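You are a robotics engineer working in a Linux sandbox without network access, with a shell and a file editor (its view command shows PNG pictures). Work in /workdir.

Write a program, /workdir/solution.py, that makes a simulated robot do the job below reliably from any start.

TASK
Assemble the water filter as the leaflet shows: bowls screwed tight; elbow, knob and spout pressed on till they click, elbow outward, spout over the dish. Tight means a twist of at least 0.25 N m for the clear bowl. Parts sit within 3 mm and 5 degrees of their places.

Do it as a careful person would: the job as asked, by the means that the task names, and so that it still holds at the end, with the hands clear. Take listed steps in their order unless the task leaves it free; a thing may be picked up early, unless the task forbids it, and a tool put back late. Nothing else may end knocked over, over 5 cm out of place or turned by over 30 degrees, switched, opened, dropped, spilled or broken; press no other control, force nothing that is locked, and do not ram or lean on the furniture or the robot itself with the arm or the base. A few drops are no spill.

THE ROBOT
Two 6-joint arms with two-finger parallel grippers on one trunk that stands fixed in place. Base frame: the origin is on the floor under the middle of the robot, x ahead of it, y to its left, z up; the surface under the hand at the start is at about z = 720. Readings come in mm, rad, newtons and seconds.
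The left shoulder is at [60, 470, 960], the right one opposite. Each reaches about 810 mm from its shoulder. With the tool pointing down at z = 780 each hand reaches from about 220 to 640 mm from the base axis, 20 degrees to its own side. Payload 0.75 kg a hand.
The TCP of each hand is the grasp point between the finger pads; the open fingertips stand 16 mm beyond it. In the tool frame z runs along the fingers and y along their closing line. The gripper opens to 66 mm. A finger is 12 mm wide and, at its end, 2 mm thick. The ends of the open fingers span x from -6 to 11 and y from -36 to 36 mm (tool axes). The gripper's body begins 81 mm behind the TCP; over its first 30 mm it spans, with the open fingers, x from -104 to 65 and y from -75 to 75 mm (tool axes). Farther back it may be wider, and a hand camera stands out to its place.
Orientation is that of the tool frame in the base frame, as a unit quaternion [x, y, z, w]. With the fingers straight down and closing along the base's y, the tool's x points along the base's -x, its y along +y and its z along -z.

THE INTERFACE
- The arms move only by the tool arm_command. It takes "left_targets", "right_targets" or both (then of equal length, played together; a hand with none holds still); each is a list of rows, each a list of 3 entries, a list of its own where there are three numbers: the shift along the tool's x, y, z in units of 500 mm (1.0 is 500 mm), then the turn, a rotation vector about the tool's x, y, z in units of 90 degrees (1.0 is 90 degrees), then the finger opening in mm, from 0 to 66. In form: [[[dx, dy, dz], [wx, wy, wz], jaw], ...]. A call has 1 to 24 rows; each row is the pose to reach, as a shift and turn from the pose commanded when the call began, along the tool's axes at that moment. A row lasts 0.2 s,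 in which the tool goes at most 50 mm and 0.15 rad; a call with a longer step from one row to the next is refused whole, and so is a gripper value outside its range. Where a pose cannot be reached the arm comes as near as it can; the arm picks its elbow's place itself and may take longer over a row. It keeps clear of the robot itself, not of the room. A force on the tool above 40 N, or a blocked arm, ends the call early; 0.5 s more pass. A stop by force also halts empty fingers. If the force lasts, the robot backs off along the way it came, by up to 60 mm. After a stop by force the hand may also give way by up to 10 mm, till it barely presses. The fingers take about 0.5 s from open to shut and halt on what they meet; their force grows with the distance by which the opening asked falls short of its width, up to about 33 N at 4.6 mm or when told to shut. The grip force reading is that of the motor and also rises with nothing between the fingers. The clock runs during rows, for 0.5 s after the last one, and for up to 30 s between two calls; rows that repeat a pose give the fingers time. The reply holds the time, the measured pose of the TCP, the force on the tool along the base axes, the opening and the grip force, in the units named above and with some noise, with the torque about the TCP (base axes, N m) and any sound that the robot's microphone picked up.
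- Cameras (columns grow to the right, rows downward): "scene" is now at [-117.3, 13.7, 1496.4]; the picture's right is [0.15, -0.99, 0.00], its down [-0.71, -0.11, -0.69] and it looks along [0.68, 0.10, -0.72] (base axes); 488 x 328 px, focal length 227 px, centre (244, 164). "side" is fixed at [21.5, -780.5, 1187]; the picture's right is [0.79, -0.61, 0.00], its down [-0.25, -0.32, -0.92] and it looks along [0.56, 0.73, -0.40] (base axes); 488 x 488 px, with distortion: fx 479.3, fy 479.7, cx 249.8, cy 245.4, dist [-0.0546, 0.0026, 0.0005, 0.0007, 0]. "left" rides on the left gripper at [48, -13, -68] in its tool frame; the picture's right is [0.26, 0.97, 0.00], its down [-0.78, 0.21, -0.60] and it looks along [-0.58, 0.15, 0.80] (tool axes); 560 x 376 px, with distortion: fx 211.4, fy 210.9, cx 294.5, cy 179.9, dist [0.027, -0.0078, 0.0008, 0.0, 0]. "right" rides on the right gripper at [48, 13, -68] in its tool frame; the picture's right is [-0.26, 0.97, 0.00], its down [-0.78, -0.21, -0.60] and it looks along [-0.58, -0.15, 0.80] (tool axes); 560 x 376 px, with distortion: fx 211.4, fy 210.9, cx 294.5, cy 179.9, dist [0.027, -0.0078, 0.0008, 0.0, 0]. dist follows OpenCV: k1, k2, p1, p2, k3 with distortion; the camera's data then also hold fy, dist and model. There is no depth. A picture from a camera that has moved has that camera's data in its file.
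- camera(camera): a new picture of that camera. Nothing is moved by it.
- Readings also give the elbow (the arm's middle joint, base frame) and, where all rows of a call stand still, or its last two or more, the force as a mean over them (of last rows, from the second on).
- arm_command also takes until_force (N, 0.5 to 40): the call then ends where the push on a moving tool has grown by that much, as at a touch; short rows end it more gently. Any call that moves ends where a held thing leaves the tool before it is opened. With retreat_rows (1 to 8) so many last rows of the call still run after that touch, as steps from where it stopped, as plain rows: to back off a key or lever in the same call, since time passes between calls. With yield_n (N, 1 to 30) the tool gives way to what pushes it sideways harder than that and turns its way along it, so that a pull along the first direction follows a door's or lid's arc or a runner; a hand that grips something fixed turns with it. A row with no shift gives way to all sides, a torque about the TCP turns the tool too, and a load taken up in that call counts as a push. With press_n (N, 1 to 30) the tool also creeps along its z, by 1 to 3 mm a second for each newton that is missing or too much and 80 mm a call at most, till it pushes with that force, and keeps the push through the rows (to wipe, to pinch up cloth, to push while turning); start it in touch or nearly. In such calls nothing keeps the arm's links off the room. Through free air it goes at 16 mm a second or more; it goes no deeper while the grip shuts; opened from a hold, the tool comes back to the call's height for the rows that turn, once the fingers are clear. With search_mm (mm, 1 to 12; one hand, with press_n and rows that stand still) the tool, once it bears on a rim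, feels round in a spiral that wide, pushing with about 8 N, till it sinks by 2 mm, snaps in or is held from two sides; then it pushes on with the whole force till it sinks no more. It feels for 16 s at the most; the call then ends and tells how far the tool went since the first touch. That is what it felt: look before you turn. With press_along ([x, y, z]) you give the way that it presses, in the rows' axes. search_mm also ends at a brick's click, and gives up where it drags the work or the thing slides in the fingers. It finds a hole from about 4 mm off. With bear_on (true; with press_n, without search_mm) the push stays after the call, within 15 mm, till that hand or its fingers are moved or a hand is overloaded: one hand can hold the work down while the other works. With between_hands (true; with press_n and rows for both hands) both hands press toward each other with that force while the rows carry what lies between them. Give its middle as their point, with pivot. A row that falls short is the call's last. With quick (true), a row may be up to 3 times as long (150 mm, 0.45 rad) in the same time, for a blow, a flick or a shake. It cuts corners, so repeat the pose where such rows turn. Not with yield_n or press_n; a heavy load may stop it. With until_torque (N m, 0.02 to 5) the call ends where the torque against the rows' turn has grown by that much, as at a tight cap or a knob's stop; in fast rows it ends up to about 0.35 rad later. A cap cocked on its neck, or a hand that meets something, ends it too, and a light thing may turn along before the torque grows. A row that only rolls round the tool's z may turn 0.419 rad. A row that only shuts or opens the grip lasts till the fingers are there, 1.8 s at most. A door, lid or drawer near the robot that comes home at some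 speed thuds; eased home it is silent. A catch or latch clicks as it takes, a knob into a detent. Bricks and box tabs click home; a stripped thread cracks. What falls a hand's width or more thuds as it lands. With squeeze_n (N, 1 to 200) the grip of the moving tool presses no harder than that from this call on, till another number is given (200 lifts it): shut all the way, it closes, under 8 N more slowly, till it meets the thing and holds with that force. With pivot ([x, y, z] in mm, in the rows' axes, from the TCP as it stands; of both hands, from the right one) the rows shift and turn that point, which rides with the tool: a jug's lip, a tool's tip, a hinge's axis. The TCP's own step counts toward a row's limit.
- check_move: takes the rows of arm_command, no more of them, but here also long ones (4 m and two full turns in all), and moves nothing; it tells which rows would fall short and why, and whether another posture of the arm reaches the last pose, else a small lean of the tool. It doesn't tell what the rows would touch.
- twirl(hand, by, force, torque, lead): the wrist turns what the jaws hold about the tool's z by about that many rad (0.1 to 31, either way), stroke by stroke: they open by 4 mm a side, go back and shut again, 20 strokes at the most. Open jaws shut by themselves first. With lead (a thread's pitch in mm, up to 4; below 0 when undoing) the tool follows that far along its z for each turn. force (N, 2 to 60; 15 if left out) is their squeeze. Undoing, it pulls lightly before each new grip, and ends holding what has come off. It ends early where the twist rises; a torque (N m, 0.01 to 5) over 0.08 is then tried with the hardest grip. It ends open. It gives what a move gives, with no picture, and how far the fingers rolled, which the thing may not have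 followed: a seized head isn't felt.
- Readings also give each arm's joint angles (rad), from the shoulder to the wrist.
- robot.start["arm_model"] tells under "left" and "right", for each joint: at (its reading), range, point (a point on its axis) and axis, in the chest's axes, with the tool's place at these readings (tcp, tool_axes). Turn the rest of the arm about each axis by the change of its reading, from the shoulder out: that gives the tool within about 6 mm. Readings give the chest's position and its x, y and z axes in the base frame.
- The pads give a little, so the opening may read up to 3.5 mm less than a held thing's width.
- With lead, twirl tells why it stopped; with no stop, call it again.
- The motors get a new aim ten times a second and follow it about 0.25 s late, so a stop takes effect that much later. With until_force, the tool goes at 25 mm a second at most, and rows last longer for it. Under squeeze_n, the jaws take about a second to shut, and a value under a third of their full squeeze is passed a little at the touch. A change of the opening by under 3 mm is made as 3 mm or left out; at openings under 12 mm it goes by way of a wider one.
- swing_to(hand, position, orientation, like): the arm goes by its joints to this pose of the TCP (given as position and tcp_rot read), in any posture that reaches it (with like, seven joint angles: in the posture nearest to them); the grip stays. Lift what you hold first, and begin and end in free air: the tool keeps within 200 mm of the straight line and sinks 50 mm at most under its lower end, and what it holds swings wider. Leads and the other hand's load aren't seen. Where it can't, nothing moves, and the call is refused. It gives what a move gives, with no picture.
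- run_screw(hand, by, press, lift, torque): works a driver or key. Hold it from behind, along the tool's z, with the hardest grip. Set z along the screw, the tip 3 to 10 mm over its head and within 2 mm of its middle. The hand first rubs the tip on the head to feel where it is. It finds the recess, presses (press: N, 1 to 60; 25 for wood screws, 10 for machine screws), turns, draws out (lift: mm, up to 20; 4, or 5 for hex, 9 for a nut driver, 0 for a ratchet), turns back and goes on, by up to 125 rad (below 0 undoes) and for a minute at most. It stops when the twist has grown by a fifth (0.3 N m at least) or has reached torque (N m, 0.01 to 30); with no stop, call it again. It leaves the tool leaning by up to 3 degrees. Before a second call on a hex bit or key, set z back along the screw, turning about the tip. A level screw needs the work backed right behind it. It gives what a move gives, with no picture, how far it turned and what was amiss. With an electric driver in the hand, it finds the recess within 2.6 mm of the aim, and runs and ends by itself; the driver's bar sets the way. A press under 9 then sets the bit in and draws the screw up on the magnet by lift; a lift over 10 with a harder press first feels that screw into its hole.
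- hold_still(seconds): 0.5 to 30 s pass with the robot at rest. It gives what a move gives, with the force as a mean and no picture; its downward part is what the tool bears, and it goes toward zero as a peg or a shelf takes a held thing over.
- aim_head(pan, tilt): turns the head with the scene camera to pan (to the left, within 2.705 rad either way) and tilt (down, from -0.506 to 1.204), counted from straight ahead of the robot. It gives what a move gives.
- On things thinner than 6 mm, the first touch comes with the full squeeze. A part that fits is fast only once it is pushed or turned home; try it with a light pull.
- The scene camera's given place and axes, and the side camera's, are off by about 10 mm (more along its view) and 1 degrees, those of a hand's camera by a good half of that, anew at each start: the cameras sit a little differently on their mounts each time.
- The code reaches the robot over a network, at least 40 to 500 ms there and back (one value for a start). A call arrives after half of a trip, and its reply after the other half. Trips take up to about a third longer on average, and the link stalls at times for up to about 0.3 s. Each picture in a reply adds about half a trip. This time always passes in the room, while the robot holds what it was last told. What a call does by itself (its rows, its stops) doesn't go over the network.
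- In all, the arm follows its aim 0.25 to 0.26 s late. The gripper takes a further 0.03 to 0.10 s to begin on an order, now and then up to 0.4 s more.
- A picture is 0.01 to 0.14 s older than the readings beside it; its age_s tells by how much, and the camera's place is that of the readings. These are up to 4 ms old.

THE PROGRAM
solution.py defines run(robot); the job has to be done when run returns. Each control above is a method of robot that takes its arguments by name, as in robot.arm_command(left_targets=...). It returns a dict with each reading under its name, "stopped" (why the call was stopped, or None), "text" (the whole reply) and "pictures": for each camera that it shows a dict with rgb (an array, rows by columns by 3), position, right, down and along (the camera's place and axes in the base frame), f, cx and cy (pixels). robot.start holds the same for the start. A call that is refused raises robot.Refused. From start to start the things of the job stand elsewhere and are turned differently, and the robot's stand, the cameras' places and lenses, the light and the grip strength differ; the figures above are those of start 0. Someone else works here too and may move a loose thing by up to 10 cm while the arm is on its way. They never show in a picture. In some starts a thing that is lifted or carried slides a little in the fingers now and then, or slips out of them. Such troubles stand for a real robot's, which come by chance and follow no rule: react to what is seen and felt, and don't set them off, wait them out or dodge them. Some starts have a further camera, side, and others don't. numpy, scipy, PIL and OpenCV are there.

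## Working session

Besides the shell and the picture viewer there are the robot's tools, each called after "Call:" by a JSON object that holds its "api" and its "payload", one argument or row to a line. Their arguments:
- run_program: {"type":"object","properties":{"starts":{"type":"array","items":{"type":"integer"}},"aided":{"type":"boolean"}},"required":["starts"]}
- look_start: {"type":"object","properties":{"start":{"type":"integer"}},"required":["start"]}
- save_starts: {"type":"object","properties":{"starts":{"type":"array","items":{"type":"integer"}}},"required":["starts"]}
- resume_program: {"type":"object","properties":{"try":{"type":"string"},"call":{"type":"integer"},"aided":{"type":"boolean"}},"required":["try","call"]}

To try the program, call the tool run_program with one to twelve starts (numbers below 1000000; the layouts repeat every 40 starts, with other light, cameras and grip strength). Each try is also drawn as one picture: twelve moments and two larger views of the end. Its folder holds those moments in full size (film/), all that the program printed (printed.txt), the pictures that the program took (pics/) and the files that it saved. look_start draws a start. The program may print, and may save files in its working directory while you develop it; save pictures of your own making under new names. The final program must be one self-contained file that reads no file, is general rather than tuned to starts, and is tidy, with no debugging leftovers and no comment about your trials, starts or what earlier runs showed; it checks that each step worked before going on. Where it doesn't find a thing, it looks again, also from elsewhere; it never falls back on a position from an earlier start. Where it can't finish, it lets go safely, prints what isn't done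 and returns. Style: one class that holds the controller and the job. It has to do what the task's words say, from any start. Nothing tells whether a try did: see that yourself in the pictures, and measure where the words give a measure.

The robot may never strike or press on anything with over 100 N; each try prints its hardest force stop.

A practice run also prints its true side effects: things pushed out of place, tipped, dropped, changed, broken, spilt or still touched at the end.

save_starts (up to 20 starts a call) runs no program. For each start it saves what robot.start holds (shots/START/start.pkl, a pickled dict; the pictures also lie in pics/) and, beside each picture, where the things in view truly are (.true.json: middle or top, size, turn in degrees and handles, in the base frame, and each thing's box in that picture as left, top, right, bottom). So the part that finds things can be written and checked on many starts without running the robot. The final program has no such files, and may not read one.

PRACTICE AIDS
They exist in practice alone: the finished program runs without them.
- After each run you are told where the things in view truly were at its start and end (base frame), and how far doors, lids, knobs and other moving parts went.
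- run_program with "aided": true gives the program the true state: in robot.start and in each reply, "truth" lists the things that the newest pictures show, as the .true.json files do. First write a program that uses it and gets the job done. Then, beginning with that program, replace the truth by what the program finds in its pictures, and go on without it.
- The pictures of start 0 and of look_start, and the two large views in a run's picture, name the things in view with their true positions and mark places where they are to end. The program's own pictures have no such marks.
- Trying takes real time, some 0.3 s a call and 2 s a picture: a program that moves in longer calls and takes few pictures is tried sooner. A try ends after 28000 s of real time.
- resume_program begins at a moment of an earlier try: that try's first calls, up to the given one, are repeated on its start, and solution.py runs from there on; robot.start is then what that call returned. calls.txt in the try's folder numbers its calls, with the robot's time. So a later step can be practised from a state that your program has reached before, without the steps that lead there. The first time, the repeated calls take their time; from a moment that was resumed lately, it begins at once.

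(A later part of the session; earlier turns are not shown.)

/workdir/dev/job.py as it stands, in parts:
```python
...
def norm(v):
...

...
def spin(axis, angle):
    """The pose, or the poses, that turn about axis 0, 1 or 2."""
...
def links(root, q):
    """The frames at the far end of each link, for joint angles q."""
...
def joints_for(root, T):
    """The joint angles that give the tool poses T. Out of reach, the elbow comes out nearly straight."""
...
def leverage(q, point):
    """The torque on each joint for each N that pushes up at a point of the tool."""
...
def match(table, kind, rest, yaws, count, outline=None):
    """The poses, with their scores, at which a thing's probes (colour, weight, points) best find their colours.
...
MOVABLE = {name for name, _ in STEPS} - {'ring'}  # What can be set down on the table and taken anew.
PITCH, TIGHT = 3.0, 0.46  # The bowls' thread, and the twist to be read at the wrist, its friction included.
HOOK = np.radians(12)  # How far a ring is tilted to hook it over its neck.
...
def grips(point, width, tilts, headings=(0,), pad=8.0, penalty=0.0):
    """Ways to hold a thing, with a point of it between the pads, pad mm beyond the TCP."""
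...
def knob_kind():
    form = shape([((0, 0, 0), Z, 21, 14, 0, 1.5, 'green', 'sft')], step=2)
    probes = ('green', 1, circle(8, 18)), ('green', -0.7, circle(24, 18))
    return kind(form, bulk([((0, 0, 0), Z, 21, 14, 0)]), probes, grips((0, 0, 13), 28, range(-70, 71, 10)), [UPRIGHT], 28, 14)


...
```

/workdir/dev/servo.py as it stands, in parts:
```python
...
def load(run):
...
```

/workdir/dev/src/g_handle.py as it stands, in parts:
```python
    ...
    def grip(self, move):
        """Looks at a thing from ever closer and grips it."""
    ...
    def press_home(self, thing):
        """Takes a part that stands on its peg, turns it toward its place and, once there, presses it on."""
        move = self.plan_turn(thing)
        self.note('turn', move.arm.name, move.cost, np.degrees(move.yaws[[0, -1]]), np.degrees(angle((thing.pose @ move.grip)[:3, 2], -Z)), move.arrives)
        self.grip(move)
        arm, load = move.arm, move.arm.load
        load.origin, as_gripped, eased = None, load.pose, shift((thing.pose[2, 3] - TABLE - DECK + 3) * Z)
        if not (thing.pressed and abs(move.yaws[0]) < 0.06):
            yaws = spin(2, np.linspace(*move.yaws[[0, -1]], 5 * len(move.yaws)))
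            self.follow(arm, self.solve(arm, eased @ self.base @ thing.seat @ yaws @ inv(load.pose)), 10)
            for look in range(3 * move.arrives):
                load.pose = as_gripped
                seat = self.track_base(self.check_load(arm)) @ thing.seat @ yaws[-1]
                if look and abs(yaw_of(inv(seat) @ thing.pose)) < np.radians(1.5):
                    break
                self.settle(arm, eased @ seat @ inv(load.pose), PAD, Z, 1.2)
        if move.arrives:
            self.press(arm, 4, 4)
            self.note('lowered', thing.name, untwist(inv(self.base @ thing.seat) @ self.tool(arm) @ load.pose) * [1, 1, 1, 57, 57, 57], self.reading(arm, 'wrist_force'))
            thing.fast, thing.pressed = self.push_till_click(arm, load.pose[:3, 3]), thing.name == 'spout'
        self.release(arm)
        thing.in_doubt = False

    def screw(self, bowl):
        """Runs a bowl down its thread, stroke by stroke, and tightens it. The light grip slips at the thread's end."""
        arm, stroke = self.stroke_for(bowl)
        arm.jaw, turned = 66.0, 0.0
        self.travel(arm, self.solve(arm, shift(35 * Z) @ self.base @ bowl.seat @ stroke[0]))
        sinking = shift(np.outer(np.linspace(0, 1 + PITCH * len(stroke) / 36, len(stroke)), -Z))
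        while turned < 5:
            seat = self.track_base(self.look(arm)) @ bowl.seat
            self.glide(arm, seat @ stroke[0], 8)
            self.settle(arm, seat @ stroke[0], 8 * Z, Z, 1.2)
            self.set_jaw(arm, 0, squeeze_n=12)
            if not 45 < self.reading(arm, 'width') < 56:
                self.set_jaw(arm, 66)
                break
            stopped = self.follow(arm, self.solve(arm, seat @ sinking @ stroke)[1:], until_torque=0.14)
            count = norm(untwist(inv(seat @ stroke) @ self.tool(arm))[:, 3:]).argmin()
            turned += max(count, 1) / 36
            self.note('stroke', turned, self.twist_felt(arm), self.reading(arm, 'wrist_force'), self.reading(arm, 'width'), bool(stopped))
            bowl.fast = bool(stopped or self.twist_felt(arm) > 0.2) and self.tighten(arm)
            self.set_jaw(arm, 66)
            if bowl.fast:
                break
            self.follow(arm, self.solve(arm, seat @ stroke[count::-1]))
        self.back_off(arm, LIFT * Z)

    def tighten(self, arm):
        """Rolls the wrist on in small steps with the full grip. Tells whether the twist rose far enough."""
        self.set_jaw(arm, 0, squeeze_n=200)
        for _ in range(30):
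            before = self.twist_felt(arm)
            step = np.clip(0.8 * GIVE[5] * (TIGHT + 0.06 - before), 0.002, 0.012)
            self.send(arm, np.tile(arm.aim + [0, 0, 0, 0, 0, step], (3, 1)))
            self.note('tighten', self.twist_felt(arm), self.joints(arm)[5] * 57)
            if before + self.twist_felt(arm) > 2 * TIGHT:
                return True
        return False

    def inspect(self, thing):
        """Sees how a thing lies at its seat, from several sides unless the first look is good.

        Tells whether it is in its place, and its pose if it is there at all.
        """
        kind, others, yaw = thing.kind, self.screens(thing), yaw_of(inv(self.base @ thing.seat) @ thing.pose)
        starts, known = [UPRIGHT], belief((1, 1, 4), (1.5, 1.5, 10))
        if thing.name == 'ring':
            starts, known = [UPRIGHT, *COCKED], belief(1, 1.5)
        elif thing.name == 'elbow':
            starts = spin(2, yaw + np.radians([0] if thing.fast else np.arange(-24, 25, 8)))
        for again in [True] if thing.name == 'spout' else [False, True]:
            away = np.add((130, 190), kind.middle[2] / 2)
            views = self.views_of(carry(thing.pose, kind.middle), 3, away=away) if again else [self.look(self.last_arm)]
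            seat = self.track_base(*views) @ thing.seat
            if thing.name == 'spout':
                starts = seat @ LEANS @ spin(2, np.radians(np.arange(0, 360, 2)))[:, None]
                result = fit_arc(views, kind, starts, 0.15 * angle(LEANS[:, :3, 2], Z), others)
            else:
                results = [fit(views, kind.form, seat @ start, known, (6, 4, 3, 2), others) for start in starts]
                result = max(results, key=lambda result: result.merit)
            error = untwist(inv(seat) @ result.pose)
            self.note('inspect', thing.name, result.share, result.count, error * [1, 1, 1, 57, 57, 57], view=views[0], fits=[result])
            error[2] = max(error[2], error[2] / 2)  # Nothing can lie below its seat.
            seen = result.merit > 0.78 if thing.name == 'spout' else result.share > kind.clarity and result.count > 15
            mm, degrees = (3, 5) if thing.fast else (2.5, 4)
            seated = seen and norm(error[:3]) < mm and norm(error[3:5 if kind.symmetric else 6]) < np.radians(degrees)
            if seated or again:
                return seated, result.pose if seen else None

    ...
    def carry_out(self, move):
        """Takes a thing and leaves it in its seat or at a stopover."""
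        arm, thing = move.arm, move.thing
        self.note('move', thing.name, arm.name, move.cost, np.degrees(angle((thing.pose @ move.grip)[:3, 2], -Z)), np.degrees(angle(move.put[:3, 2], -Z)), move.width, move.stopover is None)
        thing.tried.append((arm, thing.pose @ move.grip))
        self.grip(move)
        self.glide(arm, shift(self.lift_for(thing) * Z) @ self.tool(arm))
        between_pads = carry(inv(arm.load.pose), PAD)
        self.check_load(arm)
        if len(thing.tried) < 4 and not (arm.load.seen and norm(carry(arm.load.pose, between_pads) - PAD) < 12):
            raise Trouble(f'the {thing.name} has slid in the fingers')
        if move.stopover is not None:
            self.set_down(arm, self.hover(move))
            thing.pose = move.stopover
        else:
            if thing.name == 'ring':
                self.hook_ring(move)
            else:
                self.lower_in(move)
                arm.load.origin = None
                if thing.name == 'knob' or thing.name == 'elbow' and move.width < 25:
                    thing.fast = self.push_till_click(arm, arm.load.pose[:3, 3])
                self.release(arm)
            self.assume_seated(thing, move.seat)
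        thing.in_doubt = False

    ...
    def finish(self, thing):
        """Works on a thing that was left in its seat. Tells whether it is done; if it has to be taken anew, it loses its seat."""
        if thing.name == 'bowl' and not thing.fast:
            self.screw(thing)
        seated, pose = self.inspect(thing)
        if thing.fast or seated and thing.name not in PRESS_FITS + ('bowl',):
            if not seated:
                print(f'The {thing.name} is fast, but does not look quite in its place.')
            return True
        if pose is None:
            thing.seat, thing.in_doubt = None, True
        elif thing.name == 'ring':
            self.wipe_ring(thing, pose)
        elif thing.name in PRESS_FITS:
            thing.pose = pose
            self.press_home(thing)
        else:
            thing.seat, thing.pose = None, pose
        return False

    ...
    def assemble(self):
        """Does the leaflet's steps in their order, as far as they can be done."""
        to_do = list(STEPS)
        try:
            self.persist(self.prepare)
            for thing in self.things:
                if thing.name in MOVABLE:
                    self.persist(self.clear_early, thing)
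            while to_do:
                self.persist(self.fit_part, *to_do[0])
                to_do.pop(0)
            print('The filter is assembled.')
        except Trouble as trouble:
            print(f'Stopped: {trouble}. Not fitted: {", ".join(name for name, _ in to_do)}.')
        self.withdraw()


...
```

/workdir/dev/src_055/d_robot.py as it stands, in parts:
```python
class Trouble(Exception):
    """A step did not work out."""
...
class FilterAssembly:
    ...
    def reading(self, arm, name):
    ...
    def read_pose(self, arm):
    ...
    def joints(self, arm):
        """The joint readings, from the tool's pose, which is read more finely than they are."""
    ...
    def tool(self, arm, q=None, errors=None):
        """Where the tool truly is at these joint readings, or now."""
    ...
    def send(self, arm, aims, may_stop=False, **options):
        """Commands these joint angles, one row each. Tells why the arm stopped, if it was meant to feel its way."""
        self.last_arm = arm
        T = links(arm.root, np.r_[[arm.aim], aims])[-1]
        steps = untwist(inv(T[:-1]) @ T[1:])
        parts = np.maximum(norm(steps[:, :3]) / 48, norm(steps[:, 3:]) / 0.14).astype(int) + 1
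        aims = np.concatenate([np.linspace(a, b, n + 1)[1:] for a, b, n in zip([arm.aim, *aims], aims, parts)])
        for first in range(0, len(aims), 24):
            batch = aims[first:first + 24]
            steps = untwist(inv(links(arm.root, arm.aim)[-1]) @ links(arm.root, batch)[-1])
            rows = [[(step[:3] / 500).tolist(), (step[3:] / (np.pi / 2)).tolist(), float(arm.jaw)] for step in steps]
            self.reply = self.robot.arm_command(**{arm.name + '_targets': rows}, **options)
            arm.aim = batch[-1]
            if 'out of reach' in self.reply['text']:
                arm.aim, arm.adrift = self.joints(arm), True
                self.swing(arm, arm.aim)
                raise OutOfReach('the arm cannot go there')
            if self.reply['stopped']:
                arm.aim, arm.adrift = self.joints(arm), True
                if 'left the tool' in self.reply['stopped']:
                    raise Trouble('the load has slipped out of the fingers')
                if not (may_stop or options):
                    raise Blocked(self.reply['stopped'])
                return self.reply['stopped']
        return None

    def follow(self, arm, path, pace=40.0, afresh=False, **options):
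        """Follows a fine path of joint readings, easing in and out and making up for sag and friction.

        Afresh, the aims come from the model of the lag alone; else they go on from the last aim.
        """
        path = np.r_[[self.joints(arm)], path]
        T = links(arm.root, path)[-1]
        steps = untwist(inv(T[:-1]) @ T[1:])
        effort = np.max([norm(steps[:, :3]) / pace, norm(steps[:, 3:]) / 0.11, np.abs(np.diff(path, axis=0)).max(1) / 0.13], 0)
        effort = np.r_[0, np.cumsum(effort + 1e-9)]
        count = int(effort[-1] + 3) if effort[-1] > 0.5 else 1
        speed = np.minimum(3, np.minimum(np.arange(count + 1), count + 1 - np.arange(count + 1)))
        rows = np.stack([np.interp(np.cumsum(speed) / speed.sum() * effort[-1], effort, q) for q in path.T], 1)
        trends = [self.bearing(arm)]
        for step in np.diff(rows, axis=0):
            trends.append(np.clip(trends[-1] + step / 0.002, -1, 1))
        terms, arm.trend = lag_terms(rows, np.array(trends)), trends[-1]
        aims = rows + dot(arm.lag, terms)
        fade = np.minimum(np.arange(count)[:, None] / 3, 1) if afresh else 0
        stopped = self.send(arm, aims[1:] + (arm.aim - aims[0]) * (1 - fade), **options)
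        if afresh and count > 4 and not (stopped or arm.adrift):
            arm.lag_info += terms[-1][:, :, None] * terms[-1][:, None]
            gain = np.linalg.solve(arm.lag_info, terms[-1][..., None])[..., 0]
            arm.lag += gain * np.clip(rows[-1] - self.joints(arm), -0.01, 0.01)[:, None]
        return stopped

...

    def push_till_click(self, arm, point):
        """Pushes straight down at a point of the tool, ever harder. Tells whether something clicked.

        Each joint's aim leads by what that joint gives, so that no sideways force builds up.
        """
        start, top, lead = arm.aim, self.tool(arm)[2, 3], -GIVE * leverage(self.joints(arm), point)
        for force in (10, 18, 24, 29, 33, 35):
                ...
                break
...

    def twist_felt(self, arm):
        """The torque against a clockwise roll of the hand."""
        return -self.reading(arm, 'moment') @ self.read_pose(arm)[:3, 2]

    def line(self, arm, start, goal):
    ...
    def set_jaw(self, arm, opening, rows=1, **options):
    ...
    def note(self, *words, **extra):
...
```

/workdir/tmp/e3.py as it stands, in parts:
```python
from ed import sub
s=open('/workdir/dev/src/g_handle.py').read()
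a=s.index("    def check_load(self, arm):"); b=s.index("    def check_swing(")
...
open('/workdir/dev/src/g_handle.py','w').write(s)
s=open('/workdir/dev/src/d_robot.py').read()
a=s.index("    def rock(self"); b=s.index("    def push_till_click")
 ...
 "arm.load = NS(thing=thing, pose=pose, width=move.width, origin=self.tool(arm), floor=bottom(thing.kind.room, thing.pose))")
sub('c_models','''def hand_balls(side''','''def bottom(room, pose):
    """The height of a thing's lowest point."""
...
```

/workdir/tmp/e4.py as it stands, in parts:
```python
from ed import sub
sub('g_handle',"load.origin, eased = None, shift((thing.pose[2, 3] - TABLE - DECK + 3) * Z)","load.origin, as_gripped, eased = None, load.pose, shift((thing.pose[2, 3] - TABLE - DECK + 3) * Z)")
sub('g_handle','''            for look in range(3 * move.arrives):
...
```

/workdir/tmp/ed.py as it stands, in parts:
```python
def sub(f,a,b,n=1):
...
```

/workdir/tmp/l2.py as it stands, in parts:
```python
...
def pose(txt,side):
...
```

```bash
cd /workdir && cat tmp/cl.py; python3 tmp/cl.py 055_start281 right 696 702; echo; python3 tmp/cl.py 055_start280 right 603 614;  python3 tmp/cl.py 055_start280 left 603 614; grep stroke runs/055_start280/log.txt | cut -c1-70 | sed -n 18,50p
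```

```text
import re,sys
run,side,a,b=sys.argv[1],sys.argv[2],int(sys.argv[3]),int(sys.argv[4])
for l in open(f'/workdir/runs/{run}/calls_dev.txt'):
    m=re.match(r'#(\d+) (\w+) (.*?) :: (.*)',l)
    if m and a<=int(m[1])<=b:
        g=lambda k:re.search(side+'_'+k+r': ([^|]*)',l)[1].strip()
        extra=' | '.join(x.strip() for x in m[4].split('|') if x.strip() and not re.match(r'\s*(left_|right_|chest|head|clock)',x))
        print(m[1],m[3][:50] if m[2]!='swing_to' else 'swing',g('position'),g('wrist_force'),g('width'),extra[:110])
696 {'right_targets': 5} [395.8, -62.9, 765.8] [2.1, 1.9, 29.0] 24.9 right joints allow a turn about the tool's z of: [1.222, -4.712]
697 {'right_targets': 5} [395.8, -63.0, 765.8] [-1.8, 0.3, 30.5] 24.9 right joints allow a turn about the tool's z of: [1.222, -4.712]
698 {'right_targets': 5} [395.8, -62.9, 765.6] [-0.4, 0.0, 38.4] 25.1 right joints allow a turn about the tool's z of: [1.222, -4.712] | heard: snap
699 {'right_targets': 3} [396.0, -63.0, 766.4] [1.2, 1.5, 2.1] 24.9 right joints allow a turn about the tool's z of: [1.222, -4.712] | heard: pop
700 {'right_targets': 1} [396.1, -63.0, 766.3] [1.5, 1.7, -0.6] 39.9 right joints allow a turn about the tool's z of: [1.222, -4.712]
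701 {'right_targets': 6} [400.1, -76.1, 822.4] [0.5, -0.7, -1.6] 39.9 right joints allow a turn about the tool's z of: [1.222, -4.712]
702 swing [400.6, -75.7, 822.6] [-0.2, 0.1, -0.3] 39.9 

603 {'right_targets': 15} [518.1, -34.3, 842.5] [-2.8, -2.0, 0.5] 66.0 right joints allow a turn about the tool's z of: [3.84, -2.269]
605 {'right_targets': 1} [517.6, -34.8, 843.1] [-5.6, -4.6, 0.7] 66.0 right joints allow a turn about the tool's z of: [3.84, -2.269]
606 {'right_targets': 1, 'squeeze_n': 12} [517.9, -34.6, 843.6] [-6.2, -4.3, 1.8] 51.0 right joints allow a turn about the tool's z of: [3.84, -2.269]
607 {'right_targets': 15, 'until_torque': 0.14} [516.6, -34.3, 844.4] [-2.6, -1.7, -4.6] 50.8 right joints allow a turn about the tool's z of: [3.665, -2.269] | stopped in row 3 (right hand): the torque g
608 {'right_targets': 1, 'squeeze_n': 200} [516.8, -34.3, 844.3] [-2.3, -1.5, -2.8] 50.3 right joints allow a turn about the tool's z of: [3.665, -2.269]
609 {'right_targets': 3} [517.1, -34.3, 844.2] [-4.9, -4.0, -3.2] 50.3 right joints allow a turn about the tool's z of: [3.665, -2.269]
610 {'right_targets': 3} [517.1, -34.4, 844.1] [-3.3, -3.0, -3.4] 50.3 right joints allow a turn about the tool's z of: [3.665, -2.269]
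611 {'right_targets': 3} [517.2, -34.3, 844.1] [-0.6, -0.1, -1.4] 50.3 right joints allow a turn about the tool's z of: [3.665, -2.269]
612 {'right_targets': 3} [517.2, -34.4, 844.1] [-0.6, -0.8, -2.2] 50.3 right joints allow a turn about the tool's z of: [3.665, -2.269]
613 {'right_targets': 3} [517.3, -34.3, 844.1] [-1.6, -1.3, -1.7] 50.3 right joints allow a turn about the tool's z of: [3.665, -2.269]
614 {'right_targets': 3} [517.4, -34.3, 844.2] [-1.4, 0.2, -1.5] 50.3 right joints allow a turn about the tool's z of: [3.665, -2.269]
603 {'right_targets': 15} [356.7, 514.4, 1028.1] [1.1, 0.5, -0.2] 63.9 right joints allow a turn about the tool's z of: [3.84, -2.269]
605 {'right_targets': 1} [356.7, 514.4, 1028.2] [0.7, 0.5, -0.3] 63.9 right joints allow a turn about the tool's z of: [3.84, -2.269]
606 {'right_targets': 1, 'squeeze_n': 12} [356.6, 514.4, 1028.2] [0.2, -0.2, 0.5] 63.9 right joints allow a turn about the tool's z of: [3.84, -2.269]
607 {'right_targets': 15, 'until_torque': 0.14} [357.0, 514.5, 1028.2] [0.9, 0.3, 0.0] 63.9 right joints allow a turn about the tool's z of: [3.665, -2.269] | stopped in row 3 (right hand): the torque g
608 {'right_targets': 1, 'squeeze_n': 200} [357.0, 514.5, 1028.2] [1.0, 0.3, 0.7] 63.9 right joints allow a turn about the tool's z of: [3.665, -2.269]
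609 {'right_targets': 3} [357.0, 514.5, 1028.2] [0.2, 0.4, -0.7] 63.9 right joints allow a turn about the tool's z of: [3.665, -2.269]
610 {'right_targets': 3} [357.0, 514.5, 1028.1] [0.6, -0.4, 0.3] 63.9 right joints allow a turn about the tool's z of: [3.665, -2.269]
611 {'right_targets': 3} [357.0, 514.5, 1028.1] [-0.3, 0.1, -0.6] 63.9 right joints allow a turn about the tool's z of: [3.665, -2.269]
612 {'right_targets': 3} [356.9, 514.5, 1028.1] [0.8, -0.3, 0.0] 63.9 right joints allow a turn about the tool's z of: [3.665, -2.269]
613 {'right_targets': 3} [356.9, 514.5, 1028.0] [-0.6, 0.3, -0.1] 63.9 right joints allow a turn about the tool's z of: [3.665, -2.269]
614 {'right_targets': 3} [356.9, 514.5, 1028.0] [0.6, -0.6, 0.5] 63.9 right joints allow a turn about the tool's z of: [3.665, -2.269]
#470 stroke 1.36 0.02 [-6.5 3.9 1.60] [51.0] False
#477 stroke 1.56 0.01 [-5.9 4.7 0.50] [52.0] False
#485 stroke 1.75 -0.03 [-6.1 3.9 0.60] [51.3] False
#491 stroke 1.94 -0.02 [-7.1 5.9 0.50] [50.5] False
#497 stroke 2.14 0.15 [-6.4 4.7 1.60] [52.0] False
#503 stroke 2.33 0.12 [-4.7 3.0 0.10] [51.2] False
#509 stroke 2.53 -0.04 [-6.5 5.6 1.70] [50.8] False
#515 stroke 2.72 0.04 [-4.3 2.30 0.00] [52.0] False
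#524 stroke 2.92 0.07 [-3.1 2.10 0.60] [51.0] False
#531 stroke 3.03 -0.13 [2.70 -1.90 0.30] [50.7] True
#581 stroke right 3.09 8 21.00
#594 stroke 0.19 0.05 [-4.7 -5.3 2.20] [51.9] False
#601 stroke 0.39 -0.02 [-7.1 -8.7 1.80] [51.3] False
#607 stroke 0.42 -0.05 [-2.60 -1.70 -4.6] [50.8] True
#644 stroke 0.61 -0.01 [-3.0 -4.9 0.60] [52.0] False
#651 stroke 0.81 -0.03 [-8.4 -7.9 1.50] [50.5] False
#658 stroke 1.00 -0.05 [-1.60 -1.00 3.7] [51.2] False
#667 stroke 1.19 0.12 [-6.3 -6.0 -0.40] [52.0] False
#673 stroke 1.39 -0.01 [-9.0 -10.5 0.50] [50.5] False
#679 stroke 1.58 0.03 [-6.6 -7.2 1.60] [51.5] False
#686 stroke 1.78 0.06 [-3.8 -5.4 2.30] [51.9] False
#694 stroke 1.97 -0.01 [-6.2 -7.2 -0.60] [50.5] False
#701 stroke 2.17 0.01 [-6.1 -7.7 -1.70] [51.0] False
#707 stroke 2.36 -0.10 [-7.3 -7.8 -1.60] [52.0] False
#713 stroke 2.56 -0.05 [-4.3 -7.8 -1.50] [50.7] False
#720 stroke 2.75 0.02 [-5.8 -6.4 1.60] [51.0] False
#731 stroke 2.94 -0.04 [-7.3 -7.8 -2.40] [52.0] False
#739 stroke 3.14 -0.02 [-2.30 -1.80 0.20] [50.3] False
#745 stroke 3.31 -0.12 [0.30 2.30 4.8] [50.7] True
```

```bash
cd /workdir && grep -c "heard: pop" runs/0*/calls_dev.txt | grep -v ":0"; grep -oh "heard: [^|]*" runs/0*/calls_dev.txt | sort | uniq -c; grep -h "truth.*knob" runs/0*/log.txt | sed 's/.*knob\[[^,]*,[^,]*, \([0-9]*\)\].*/\1/' | sort | uniq -c;  grep -h "truth.*elbow" runs/0*/log.txt | sed 's/.*elbow\[[^,]*,[^,]*, \([0-9]*\)\].*/\1/' | sort | uniq -c; python3 - <<'E'
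import glob,re
for f in sorted(glob.glob('runs/05[25]_*/log.txt')+glob.glob('runs/048_*/log.txt')):
    L=open(f).read().split('\n'); out=[]; name=''
    for i,l in enumerate(L):
        w=l.split()
        if len(w)>2 and w[1]=='lowered': name=w[2]
        if len(w)>2 and w[1]=='push' and ' push ' not in L[i+1]:
            g=lambda l:[float(x) for x in re.findall(r'\[(.*?)\]',l)[0].split()]
            out.append(f"{name} {g(L[i-1])[2] if ' push ' in L[i-1] else 0:.0f}>{g(l)[2]:.0f} {'' if 'True' in l else 'NOCLICK'}")
    print(f[5:-8],' | '.join(out))
E
grep "^#608 \|^#620 \|^#630 " runs/055_start280/calls_dev.txt | grep -o "right_grasp_force[^|]*\|right_moment[^|]*"
```

```text
runs/055_start281/calls_dev.txt:1
      1 heard: pop 
    103 heard: snap 
      1 heard: thud 
     27 39
      1 40
     28 45
048_start221 elbow 17>26  | knob 10>20  | spout 12>19 
048_start227 elbow 10>23  | knob 8>21  | spout 19>19 
048_start228 elbow 10>19  | knob 9>17  | spout 20>19 
048_start229 
048_start230 elbow 22>27  | knob 12>20 
048_start231 elbow 19>23  | knob 12>20  | spout 8>19 
048_start232 elbow 8>18  | knob 7>19  | spout 13>18 
048_start233 elbow 10>22  | knob 8>23 
048_start234 elbow 9>19  | knob 8>20  | spout 18>19 
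048_start238 elbow 19>24  | knob 17>24  | spout 12>19 
052_start260 elbow 24>32  | knob 9>23  | spout 11>19 
052_start261 elbow 8>21  | knob 19>26  | spout 0>11 NOCLICK | spout 19>21 
052_start262 elbow 12>18  | knob 9>20  | spout 8>17 
052_start263 elbow 10>22  | knob 19>22  | spout 18>18 
052_start264 elbow 22>24  | knob 6>18  | spout 11>18 
052_start265 elbow 19>25  | knob 9>19 
052_start266 elbow 11>22  | knob 9>19  | spout 11>19 
052_start269 elbow 6>19  | knob 21>24  | spout 0>12 
052_start270 elbow 11>20  | knob 15>26  | spout 12>17 
052_start273 
055_start280 elbow 22>23  | knob 18>24  | spout 11>19 
055_start281 elbow 18>24  | knob 30>38  | spout 19>19 
055_start282 elbow 18>23  | knob 9>18  | spout 11>19 
055_start283 elbow 18>25  | knob 13>19  | spout 19>20 
055_start284 elbow 12>21  | knob 8>19  | spout 12>18 
055_start285 elbow 19>23  | knob 19>22  | spout 18>19 
055_start286 elbow 19>25  | knob 7>18  | spout 18>19 
055_start287 elbow 18>24  | knob 10>22  | spout 7>19 
055_start288 elbow 10>20  | knob 19>26  | spout 19>17 
055_start289 elbow 20>24  | knob 8>21  | spout 18>20 
right_moment: [0.1, 0.08, -0.01] 
right_grasp_force: 30.2 
right_moment: [-0.23, -0.41, 0.12] 
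right_grasp_force: 30.1 
right_moment: [-0.18, -0.62, 0.13] 
right_grasp_force: 30.0 
```

```bash
cd /workdir; python3 - <<'E'
import glob,re,numpy as np
for f in sorted(glob.glob('runs/05[25]_*/log.txt')+glob.glob('runs/048_*/log.txt')):
    L=open(f).read().split('\n'); name=''; mv=None
    for i,l in enumerate(L):
        w=l.split()
        if len(w)>2 and w[1]=='move': mv=w; held=[]
        if len(w)>2 and w[1]=='held' and mv: held.append(np.array(re.findall(r'\[(.*?)\]',l)[0].split(),float))
        if len(w)>2 and w[1]=='lowered': name=w[2]; low=np.array(re.findall(r'\[(.*?)\]',l)[0].split(),float)
        if name=='knob' and len(w)>2 and w[1]=='push' and ' push ' not in L[i+1]:
            v=[[float(x) for x in s.split()] for s in re.findall(r'\[(.*?)\]',l)]; t=np.radians(float(mv[6]))
            print(f[5:-8],'tilt',mv[5],mv[6],f'F{v[0][2]:.0f} tcp z {v[1][2]:.1f} tip gap {v[1][2]-16*np.cos(t)-2*np.sin(t)-747.5:.1f} held z',np.round([h[2] for h in held],1),'low z',low[2])
E
```

```text
048_start221 tilt 40.13 40.00 F20 tcp z 763.9 tip gap 2.9 held z [-1.7 -0.4] low z -2.85
048_start227 tilt 0.65 0.00 F21 tcp z 766.8 tip gap 3.3 held z [-0.8 -1.8] low z 0.17
048_start228 tilt 0.50 0.00 F17 tcp z 765.5 tip gap 2.0 held z [-0.4  0.2] low z -0.7
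048_start230 tilt 1.13 0.00 F20 tcp z 765.7 tip gap 2.2 held z [0.8 0.2] low z 0.67
048_start231 tilt 0.35 0.00 F20 tcp z 765.0 tip gap 1.5 held z [-1.2  0.7] low z 0.06
048_start232 tilt 9.95 10.00 F19 tcp z 765.8 tip gap 2.2 held z [0.3 0.1] low z 0.49
048_start233 tilt 29.98 30.00 F23 tcp z 766.5 tip gap 4.1 held z [-3.7 -0.2] low z 3.8
048_start234 tilt 1.05 0.00 F20 tcp z 765.5 tip gap 2.0 held z [0.2 0.3] low z 0.38
048_start238 tilt 0.44 0.00 F24 tcp z 764.1 tip gap 0.6 held z [0.4 0.4] low z 0.92
052_start260 tilt 50.06 50.00 F23 tcp z 764.8 tip gap 5.5 held z [ 0.4 -0.2] low z 0.66
052_start261 tilt 40.20 40.00 F26 tcp z 766.7 tip gap 5.7 held z [0.1 0.5] low z 0.3
052_start262 tilt 10.06 10.00 F20 tcp z 766.9 tip gap 3.3 held z [0.4 0. ] low z -0.06
052_start263 tilt 0.53 0.00 F22 tcp z 765.6 tip gap 2.1 held z [-0.2  0.3] low z -0.01
052_start264 tilt 0.25 0.00 F18 tcp z 764.0 tip gap 0.5 held z [0.4 0.4] low z 0.22
052_start265 tilt 19.54 20.00 F19 tcp z 762.9 tip gap -0.3 held z [ 0.2 -0.5] low z -2.45
052_start266 tilt 0.35 0.00 F19 tcp z 765.3 tip gap 1.8 held z [0.2 0.4] low z 0.61
052_start269 tilt 0.74 0.00 F24 tcp z 766.4 tip gap 2.9 held z [-1.2  0.4] low z -0.42
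052_start270 tilt 0.73 0.00 F26 tcp z 766.1 tip gap 2.6 held z [-0.4 -0.2] low z 0.13
055_start280 tilt 10.14 10.00 F24 tcp z 765.5 tip gap 1.9 held z [-0. -0.] low z 0.06
055_start281 tilt 9.71 10.00 F38 tcp z 762.6 tip gap -1.0 held z [ 0.8 -0. ] low z -1.1
055_start282 tilt 20.06 20.00 F18 tcp z 766.6 tip gap 3.4 held z [0.4 0.6] low z -0.5
055_start283 tilt 0.00 0.00 F19 tcp z 765.7 tip gap 2.2 held z [-1.  0.] low z 0.25
055_start284 tilt 0.49 0.00 F19 tcp z 765.8 tip gap 2.3 held z [-0.6  0.3] low z -0.13
055_start285 tilt 0.25 0.00 F22 tcp z 764.4 tip gap 0.9 held z [-0.4  0.2] low z 3.5
055_start286 tilt 0.14 0.00 F18 tcp z 767.3 tip gap 3.8 held z [-0.9  0.2] low z -0.21
055_start287 tilt 50.13 50.00 F22 tcp z 766.6 tip gap 7.3 held z [ 0.3 -0.1] low z 1.34
055_start288 tilt 10.57 10.00 F26 tcp z 767.0 tip gap 3.4 held z [-0.7 -0. ] low z -0.71
055_start289 tilt 0.21 0.00 F21 tcp z 763.9 tip gap 0.4 held z [ 1.4 -1. ] low z 0.13
```

```bash
cd /workdir && grep checkpoint runs/055_start280/log.txt runs/055_start285/log.txt | cut -c1-70 | sed -n 1,40p | grep "step [5678]$"; grep -n "stroke" runs/055_start285/log.txt | head -30 | cut -c1-80; python3 - <<'E'
import re,numpy as np
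for run,a,b in(('055_start280',606,640),('055_start285',358,372)):
  for l in open(f'runs/{run}/calls_dev.txt'):
    m=re.match(r'#(\d+) (\w+) (.*?) :: (.*)',l)
    if m and a<=int(m[1])<=b and int(m[1])%3==0:
        side='right' if 'right' in m[3] else 'left'; g=lambda k:re.search(side+'_'+k+r': ([^|]*)',l)[1].strip()
        print(m[1],g('wrist_force'),g('moment'),g('grasp_force'),g('joint angles'))
E
```

```text
runs/055_start280/log.txt:#260 checkpoint step 5
runs/055_start280/log.txt:#287 checkpoint step 6
runs/055_start280/log.txt:#404 checkpoint step 7
runs/055_start280/log.txt:#541 checkpoint step 8
runs/055_start285/log.txt:#260 checkpoint step 5
runs/055_start285/log.txt:#306 checkpoint step 6
runs/055_start285/log.txt:#519 checkpoint step 7
runs/055_start285/log.txt:#645 checkpoint step 8
185:#328 stroke left 2.56 8 14.00
188:#334 stroke 0.19 -0.00 [-7.1 5.3 -1.20] [51.5] False
191:#341 stroke 0.39 0.09 [-6.4 4.6 -1.00] [50.4] False
194:#347 stroke 0.58 0.01 [-5.7 5.5 0.70] [51.8] False
197:#353 stroke 0.78 0.03 [-5.7 4.3 0.20] [51.6] False
200:#359 stroke 0.81 -0.02 [-3.2 3.2 -3.1] [50.4] True
233:#396 stroke 1.00 0.11 [-2.60 2.60 -0.30] [51.2] False
236:#402 stroke 1.19 0.03 [-6.6 5.5 0.50] [50.6] False
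239:#409 stroke 1.39 0.07 [-3.7 2.10 1.40] [51.8] False
242:#416 stroke 1.58 0.06 [-9.5 8.7 4.4] [51.0] False
245:#424 stroke 1.78 0.05 [-6.6 6.3 1.60] [50.6] False
248:#430 stroke 1.97 0.07 [-3.1 2.80 1.30] [51.8] False
251:#437 stroke 2.17 0.04 [-7.4 7.0 3.2] [51.4] False
254:#443 stroke 2.36 0.03 [-6.5 5.2 0.00] [50.4] False
257:#451 stroke 2.56 0.02 [-7.4 6.7 -0.30] [51.8] False
260:#460 stroke 2.75 0.01 [-5.7 5.0 0.50] [51.1] False
263:#467 stroke 2.78 -0.15 [-1.20 1.30 -1.50] [50.6] True
296:#504 stroke 2.94 -0.28 [-1.50 2.00 2.30] [51.8] True
324:#540 stroke right 1.86 11 7.00
327:#550 stroke 0.28 0.09 [-6.8 -5.5 1.00] [50.8] False
330:#559 stroke 0.56 0.10 [-8.2 -9.1 3.9] [50.6] False
333:#566 stroke 0.83 0.03 [-6.3 -7.0 3.7] [51.8] False
336:#574 stroke 1.11 0.03 [-6.9 -7.1 3.0] [51.0] False
339:#581 stroke 1.39 0.11 [-5.2 -2.70 3.9] [50.4] False
342:#588 stroke 1.67 0.09 [-9.7 -10.1 3.9] [51.8] False
345:#595 stroke 1.94 0.08 [-9.6 -10.3 4.7] [50.8] False
348:#602 stroke 2.22 0.05 [-8.5 -7.6 4.0] [50.4] False
351:#609 stroke 2.50 0.10 [-4.3 -6.3 1.60] [51.8] False
354:#618 stroke 2.78 0.14 [-2.20 -4.6 3.3] [51.2] False
357:#625 stroke 3.03 -0.33 [-3.4 -3.7 0.50] [50.4] True
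606 [-6.2, -4.3, 1.8] [-0.03, -0.14, 0.02] 9.4 [0.7, 0.913, 0.0, 0.885, 0.223, 1.021, -0.801]
609 [-4.9, -4.0, -3.2] [0.04, -0.46, -0.04] 30.8 [0.712, 0.89, 0.0, 0.93, 0.192, 0.972, -0.689]
612 [-0.6, -0.8, -2.2] [-0.01, -0.42, 0.06] 30.2 [0.712, 0.89, 0.0, 0.929, 0.188, 0.972, -0.667]
615 [0.7, 0.4, 0.8] [-0.24, -0.3, 0.12] 30.3 [0.712, 0.89, 0.0, 0.927, 0.185, 0.972, -0.646]
618 [3.7, 1.0, 3.5] [-0.27, -0.34, 0.08] 29.8 [0.712, 0.895, 0.0, 0.918, 0.183, 0.977, -0.625]
621 [2.4, 1.9, 1.2] [-0.23, -0.46, 0.16] 29.9 [0.71, 0.894, 0.0, 0.92, 0.188, 0.974, -0.616]
624 [0.0, -0.4, -1.8] [-0.03, -0.73, 0.08] 29.9 [0.71, 0.892, 0.0, 0.922, 0.187, 0.972, -0.59]
627 [0.6, 0.0, -2.6] [-0.16, -0.69, 0.1] 30.1 [0.71, 0.894, 0.0, 0.922, 0.185, 0.972, -0.581]
630 [3.2, 1.7, -0.6] [-0.18, -0.62, 0.13] 30.0 [0.71, 0.894, 0.0, 0.92, 0.185, 0.972, -0.567]
633 [3.2, 2.6, -0.3] [-0.2, -0.64, 0.1] 30.5 [0.71, 0.894, 0.0, 0.92, 0.185, 0.97, -0.555]
636 [2.8, 1.9, -0.3] [-0.21, -0.61, 0.09] 30.2 [0.71, 0.892, 0.0, 0.922, 0.185, 0.969, -0.539]
639 [2.8, 2.4, 0.4] [-0.03, -0.05, 0.06] 0.1 [0.71, 0.892, 0.0, 0.922, 0.19, 0.97, -0.517]
360 [-2.6, 4.1, -3.5] [-0.44, -0.21, -0.07] 30.1 [0.833, 0.866, 0.0, 0.955, -0.098, 1.134, 0.419]
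363 [-1.0, 0.5, 0.0] [-0.56, 0.21, 0.07] 29.7 [0.833, 0.866, 0.0, 0.955, -0.096, 1.134, 0.41]
366 [-0.3, 0.3, -0.2] [-0.6, 0.22, 0.04] 29.5 [0.831, 0.866, 0.0, 0.953, -0.091, 1.136, 0.384]
369 [-3.4, 4.4, -3.2] [-0.85, 0.13, 0.15] 29.7 [0.831, 0.867, 0.0, 0.949, -0.089, 1.14, 0.365]
372 [-0.4, 0.7, 0.6] [-0.87, 0.45, 0.07] 29.8 [0.831, 0.867, 0.0, 0.949, -0.091, 1.14, 0.36]
```

```bash
cd /workdir && cat > tmp/l8.py <<'E'
import re,glob,sys,numpy as np
from scipy.spatial.transform import Rotation as R
for run in sorted(sum((glob.glob(f'runs/{r}_*') for r in sys.argv[1:]),[])):
    C={}
    for l in open(run+'/calls_dev.txt'):
        m=re.match(r'#(\d+) (\w+) (.*?) :: (.*)',l)
        if m: C[int(m[1])]=m
    L=open(run+'/log.txt').read().split('\n'); cur=[]; out=[]
    for i,l in enumerate(L):
        w=l.split()
        if len(w)>1 and w[1]=='tighten':
            m=C[int(w[0][1:])]; side='right' if 'right' in m[3] else 'left'; g=lambda k:np.array(eval(re.search(side+'_'+k+r': ([^|]*)',m[4])[1]))
            cur.append((float(w[2]),g('moment')[2],np.hypot(*g('moment')[:2]),np.degrees(np.arccos(-R.from_quat(g('tcp_rot')).as_matrix()[2,2]))))
            if ' tighten ' not in L[i+1]:
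                A=np.array(cur); out.append(f"{'OK' if len(A)<30 else 'no'} t{A[-1,3]:.0f} n{len(A)} tw{A[-2:,0].mean():.2f} Mz{A[-2:,1].mean():.2f}/{A[:,1].max():.2f} Mh{A[-2:,2].mean():.2f}"); cur=[]
    print(run[5:],' | '.join(out))
E
python3 tmp/l8.py 055 052
```

```text
052_start260 OK t14 n5 tw0.49 Mz0.33/0.46 Mh0.77 | OK t12 n16 tw0.49 Mz0.37/0.47 Mh0.63 | OK t1 n9 tw0.48 Mz0.48/0.51 Mh0.06
052_start261 OK t1 n5 tw0.49 Mz0.49/0.51 Mh0.21 | OK t1 n6 tw0.47 Mz0.47/0.57 Mh0.22 | OK t14 n8 tw0.51 Mz0.48/0.52 Mh0.19
052_start262 no t1 n30 tw0.38 Mz0.38/0.45 Mh0.31 | OK t1 n5 tw0.47 Mz0.47/0.60 Mh0.52 | OK t2 n15 tw0.49 Mz0.49/0.54 Mh0.08 | OK t1 n22 tw0.49 Mz0.49/0.61 Mh0.22
052_start263 OK t6 n13 tw0.52 Mz0.53/0.61 Mh0.35 | no t4 n30 tw0.48 Mz0.50/0.52 Mh0.22 | OK t4 n8 tw0.48 Mz0.46/0.57 Mh0.39
052_start264 OK t0 n9 tw0.49 Mz0.49/0.54 Mh0.09 | no t6 n30 tw0.41 Mz0.38/0.44 Mh0.32 | OK t7 n5 tw0.51 Mz0.53/0.55 Mh0.21 | no t17 n30 tw0.27 Mz0.09/0.15 Mh0.61 | OK t17 n5 tw0.49 Mz0.39/0.45 Mh0.52
052_start265 OK t3 n6 tw0.54 Mz0.52/0.60 Mh0.37 | OK t2 n5 tw0.46 Mz0.46/0.60 Mh0.35 | OK t2 n4 tw0.46 Mz0.46/0.59 Mh0.26
052_start266 OK t12 n12 tw0.51 Mz0.44/0.54 Mh0.41 | OK t14 n11 tw0.46 Mz0.25/0.39 Mh0.89 | OK t1 n22 tw0.53 Mz0.53/0.56 Mh0.18
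052_start269 OK t7 n7 tw0.51 Mz0.52/0.58 Mh0.10 | OK t20 n7 tw0.47 Mz0.51/0.58 Mh0.06 | OK t1 n6 tw0.52 Mz0.52/0.56 Mh0.15
052_start270 OK t2 n19 tw0.47 Mz0.46/0.51 Mh0.30 | no t13 n30 tw0.34 Mz0.09/0.15 Mh1.14 | OK t14 n5 tw0.53 Mz0.40/0.41 Mh0.65 | OK t14 n20 tw0.52 Mz0.33/0.42 Mh0.83
052_start273 OK t13 n5 tw0.53 Mz0.45/0.50 Mh0.47 | no t13 n30 tw0.21 Mz0.10/0.13 Mh0.58 | OK t13 n10 tw0.47 Mz0.44/0.47 Mh0.21
055_start280 OK t1 n13 tw0.53 Mz0.53/0.58 Mh0.18 | OK t21 n5 tw0.48 Mz0.40/0.60 Mh0.38 | no t23 n30 tw0.33 Mz0.09/0.16 Mh0.64 | OK t25 n6 tw0.50 Mz0.43/0.66 Mh0.26
055_start281 OK t2 n10 tw0.49 Mz0.49/0.51 Mh0.14 | OK t2 n4 tw0.48 Mz0.46/0.50 Mh0.63 | OK t6 n5 tw0.47 Mz0.47/0.63 Mh0.10
055_start282 OK t0 n23 tw0.50 Mz0.50/0.52 Mh0.17 | OK t3 n9 tw0.50 Mz0.50/0.55 Mh0.42 | OK t3 n7 tw0.47 Mz0.46/0.59 Mh0.34
055_start283 OK t1 n4 tw0.52 Mz0.52/0.55 Mh0.16 | OK t15 n6 tw0.53 Mz0.55/0.56 Mh0.18 | OK t2 n6 tw0.55 Mz0.56/0.62 Mh0.34
055_start284 no t21 n30 tw0.42 Mz0.26/0.31 Mh0.52 | OK t19 n12 tw0.46 Mz0.34/0.38 Mh0.42 | OK t4 n12 tw0.49 Mz0.51/0.56 Mh0.22 | OK t3 n19 tw0.50 Mz0.51/0.56 Mh0.20
055_start285 no t12 n30 tw0.32 Mz0.09/0.18 Mh1.10 | no t11 n30 tw0.30 Mz0.11/0.13 Mh1.03 | OK t14 n10 tw0.49 Mz0.35/0.40 Mh0.62 | OK t8 n9 tw0.47 Mz0.44/0.50 Mh0.27 | OK t2 n13 tw0.48 Mz0.48/0.54 Mh0.17
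055_start286 OK t4 n6 tw0.49 Mz0.49/0.52 Mh0.50 | OK t12 n5 tw0.51 Mz0.43/0.46 Mh0.47 | OK t5 n10 tw0.51 Mz0.48/0.54 Mh0.40
055_start287 OK t3 n17 tw0.47 Mz0.46/0.48 Mh0.24 | OK t3 n22 tw0.46 Mz0.45/0.48 Mh0.26 | no t2 n30 tw0.28 Mz0.28/0.43 Mh0.22 | OK t1 n5 tw0.52 Mz0.53/0.57 Mh0.68
055_start288 OK t15 n15 tw0.49 Mz0.36/0.43 Mh0.58 | OK t37 n7 tw0.53 Mz0.13/0.19 Mh0.72 | OK t16 n8 tw0.52 Mz0.40/0.59 Mh0.53
055_start289 OK t3 n7 tw0.52 Mz0.52/0.64 Mh0.32 | OK t22 n5 tw0.46 Mz0.32/0.36 Mh0.47 | no t2 n30 tw0.32 Mz0.32/0.39 Mh0.17 | OK t1 n6 tw0.46 Mz0.47/0.52 Mh0.36
```

```bash
cd /workdir; cd tmp && cat > e5.py <<'E'
from ed import sub
s=open('/workdir/dev/src/g_handle.py').read()
a=s.index("    def tighten(self"); b=s.index("    def inspect(")
s=s[:a]+'''    def tighten(self, arm):
        """Turns the hand on about the bowl's axis in small steps with the full grip. Returns the greatest twist that it kept up."""
        self.set_jaw(arm, 0, squeeze_n=200)
        best = 0.0
        for count in range(24):
            before, T = self.twist_felt(arm), links(arm.root, arm.aim)[-1]
            step = np.clip(0.8 * GIVE[5] * (TIGHT + 0.06 + 0.01 * count - before), 0.002, 0.012)
            T[:3, :3] = spin(2, -step)[:3, :3] @ T[:3, :3]
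            self.send(arm, np.tile(joints_for(arm.root, T), (3, 1)))
            self.note('tighten', self.twist_felt(arm), self.joints(arm)[5] * 57, self.reading(arm, 'wrist_force'), self.reading(arm, 'moment'))
            best = max(best, (before + self.twist_felt(arm)) / 2)
            if best > TIGHT or count > 10 and best < 0.2:
                break
        return best

'''+s[b:]
open('/workdir/dev/src/g_handle.py','w').write(s)
sub('g_handle','''        arm.jaw, turned = 66.0, 0.0
''','''        arm.jaw, turned, twists = 66.0, 0.0, [0.0]
''')
sub('g_handle','''        while turned < 5:
''','''        while turned < 5 and len(twists) < 12:
''')
sub('g_handle','''            bowl.fast = bool(stopped or self.twist_felt(arm) > 0.2) and self.tighten(arm)
''','''            if stopped or self.twist_felt(arm) > 0.2:
                twists.append(self.tighten(arm))
            bowl.fast = max(twists) > TIGHT or sum(value > TIGHT_ENOUGH for value in twists) > 2
''')
sub('g_handle','''        elif thing.name in PRESS_FITS:
            thing.pose = pose
            self.press_home(thing)
        else:
''','''        elif thing.name in PRESS_FITS:
            thing.pose = pose
            self.press_home(thing)
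        elif not seated:
''')
sub('c_models',"PITCH, TIGHT = 3.0, 0.46  # The bowls' thread, and the twist to be read at the wrist, its friction included.",
"PITCH = 3.0  # Of the bowls' thread.\nTIGHT, TIGHT_ENOUGH = 0.48, 0.4  # The twist to be read at the wrist, whose own friction adds about 0.1 N m.")
sub('c_models',"probes, grips((0, 0, 13), 28, range(-70, 71, 10)), [UPRIGHT], 28, 14)","probes, grips((0, 0, 15), 28, range(-70, 71, 10), pad=10), [UPRIGHT], 28, 14)")
sub('d_robot','''        """The torque against a clockwise roll of the hand."""
        return -self.reading(arm, 'moment') @ self.read_pose(arm)[:3, 2]
''','''        """The torque against a clockwise turn about the vertical."""
        return self.reading(arm, 'moment')[2]
''')
sub('d_robot','''            arm.aim = batch[-1]
            if 'out of reach' ''','''            arm.aim = batch[-1]
            self.listen(arm)
            if 'out of reach' ''')
sub('d_robot','''    def follow(self, arm, path''','''    def listen(self, arm):
        """A click tells that the part in this hand is fast, and a pop that the part nearest to it has come off again."""
        heard = self.reply['text'].partition('heard:')[2]
        if arm.load and arm.load.thing.name in PRESS_FITS and ('snap' in heard or 'click' in heard):
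            arm.load.thing.fast = True
        pressed_on = [thing for thing in self.things if thing.fast and thing.name in PRESS_FITS]
        if pressed_on and heard.rfind('pop') > max(heard.rfind('snap'), heard.rfind('click')):
            min(pressed_on, key=lambda thing: norm((thing.pose - self.tool(arm))[:2, 3])).fast = False

    def follow(self, arm, path''')
s=open('/workdir/dev/src/d_robot.py').read()
a=s.index("    def push_till_click("); b=s.index("    def twist_felt(")
s=s[:a]+'''    def push_till_click(self, arm):
        """Pushes the load straight down, ever harder, till it is fast.

        Each joint's aim leads by what that joint gives, so that no sideways force builds up.
        """
        start, top, lead = arm.aim, self.tool(arm)[2, 3], -GIVE * leverage(self.joints(arm), arm.load.pose[:3, 3])
        for force in (10, 18, 24, 29, 33, 35):
            if arm.load.thing.fast or self.tool(arm)[2, 3] < top - 14:
                break
            more = np.clip(force - self.reading(arm, 'wrist_force')[2], 2, 10)
            if self.send(arm, arm.aim + np.minimum(np.arange(1, 6) / 3, 1)[:, None] * more * lead, may_stop=True):
                return
            self.note('push', force, self.reading(arm, 'wrist_force'), self.tool(arm)[:3, 3], arm.load.thing.fast)
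        self.send(arm, np.linspace(arm.aim, start, 4)[1:])

'''+s[b:]
open('/workdir/dev/src/d_robot.py','w').write(s)
sub('g_handle',"thing.fast = self.push_till_click(arm, arm.load.pose[:3, 3])\n","self.push_till_click(arm)\n")
sub('g_handle',"            thing.fast, thing.pressed = self.push_till_click(arm, load.pose[:3, 3]), thing.name == 'spout'\n",
"            self.push_till_click(arm)\n            thing.pressed = thing.name == 'spout'\n")
sub('g_handle',"raise Trouble(f'the {thing.name} has slid in the fingers')","raise Trouble(f'the {thing.name} does not show where it should in the fingers')")
sub('g_handle','''                to_do.pop(0)
''','''                to_do[:1] = [(thing.name, thing.seat) for thing in self.things
                             if thing.name in PRESS_FITS and thing.seat is not None and not thing.fast]
''')
E
python3 e5.py; cd ..; grep -n "fast" dev/src/*.py | cut -c1-170; grep -h "heard" runs/055_start281/calls_dev.txt | sed 's/.*right joints allow//' | head -3
```

```text
dev/src/d_robot.py:101:        """A click tells that the part in this hand is fast, and a pop that the part nearest to it has come off again."""
dev/src/d_robot.py:104:            arm.load.thing.fast = True
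dev/src/d_robot.py:105:        pressed_on = [thing for thing in self.things if thing.fast and thing.name in PRESS_FITS]
dev/src/d_robot.py:107:            min(pressed_on, key=lambda thing: norm((thing.pose - self.tool(arm))[:2, 3])).fast = False
dev/src/d_robot.py:179:        """Pushes the load straight down, ever harder, till it is fast.
dev/src/d_robot.py:185:            if arm.load.thing.fast or self.tool(arm)[2, 3] < top - 14:
dev/src/d_robot.py:190:            self.note('push', force, self.reading(arm, 'wrist_force'), self.tool(arm)[:3, 3], arm.load.thing.fast)
dev/src/g_handle.py:320:            bowl.fast = max(twists) > TIGHT or sum(value > TIGHT_ENOUGH for value in twists) > 2
dev/src/g_handle.py:322:            if bowl.fast:
dev/src/g_handle.py:352:            starts = spin(2, yaw + np.radians([0] if thing.fast else np.arange(-24, 25, 8)))
dev/src/g_handle.py:367:            mm, degrees = (3, 5) if thing.fast else (2.5, 4)
dev/src/g_handle.py:409:        if thing.name == 'bowl' and not thing.fast:
dev/src/g_handle.py:412:        if thing.fast or seated and thing.name not in PRESS_FITS + ('bowl',):
dev/src/g_handle.py:414:                print(f'The {thing.name} is fast, but does not look quite in its place.')
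dev/src/g_handle.py:517:        self.things = [NS(name=name, kind=KINDS[name], pose=None, seat=None, fast=False, pressed=False, in_doubt=False, tried=[])
dev/src/g_handle.py:542:                             if thing.name in PRESS_FITS and thing.seat is not None and not thing.fast]
#665 arm_command {'left_targets': 5} :: clock: 1201.9 | left_position: [424.8, 253.1, 780.5] | left_tcp_rot: [0.71, 0.7, -0.067, 0.044] | left_wrist_force: [-1.5, 1.1, 24.4] | left_mean force: [-1.43, 0.89, 24.39] | left_moment: [-0.04, -0.06, 0.09] | left_width: 17.2 | left_grasp_force: 33.3 | left_joint angles: [0.463, 0.529, 0.0, 1.824, 0.225, 0.763, -1.285] | left_elbow: [241.0, 379.1, 1189.1] | right_position: [356.1, -515.0, 1028.5] | right_tcp_rot: [0.074, 0.996, -0.003, 0.047] | right_wrist_force: [-0.2, -0.8, -0.1] | right_mean force: [-0.5, 0.12, -0.24] | right_moment: [0.03, -0.03, 0.03] | right_width: 45.4 | right_grasp_force: 0.0 | right_joint angles: [-0.152, -0.251, 0.0, 1.948, 0.002, 1.351, -0.003] | right_elbow: [43.1, -466.7, 1265.0] | left joints allow a turn about the tool's z of: [1.745, -4.363] | chest position: [-0.2, -0.4, 959.9] | chest axes: [[1.0, 0.0, 0.0003], [0.0, 1.0, 0.0002], [-0.0003, -0.0002, 1.0]] | head pan, tilt: [0.197, 0.85] | heard: snap | 
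 a turn about the tool's z of: [1.222, -4.712] | chest position: [-0.3, -0.1, 959.9] | chest axes: [[1.0, 0.0, 0.0004], [0.0, 1.0, -0.0001], [-0.0004, 0.0001, 1.0]] | head pan, tilt: [0.197, 0.85] | heard: snap | 
 a turn about the tool's z of: [1.222, -4.712] | chest position: [0.1, -0.2, 959.9] | chest axes: [[1.0, 0.0, 0.0001], [0.0, 1.0, 0.0], [-0.0001, 0.0, 1.0]] | head pan, tilt: [0.197, 0.85] | heard: pop | 
```

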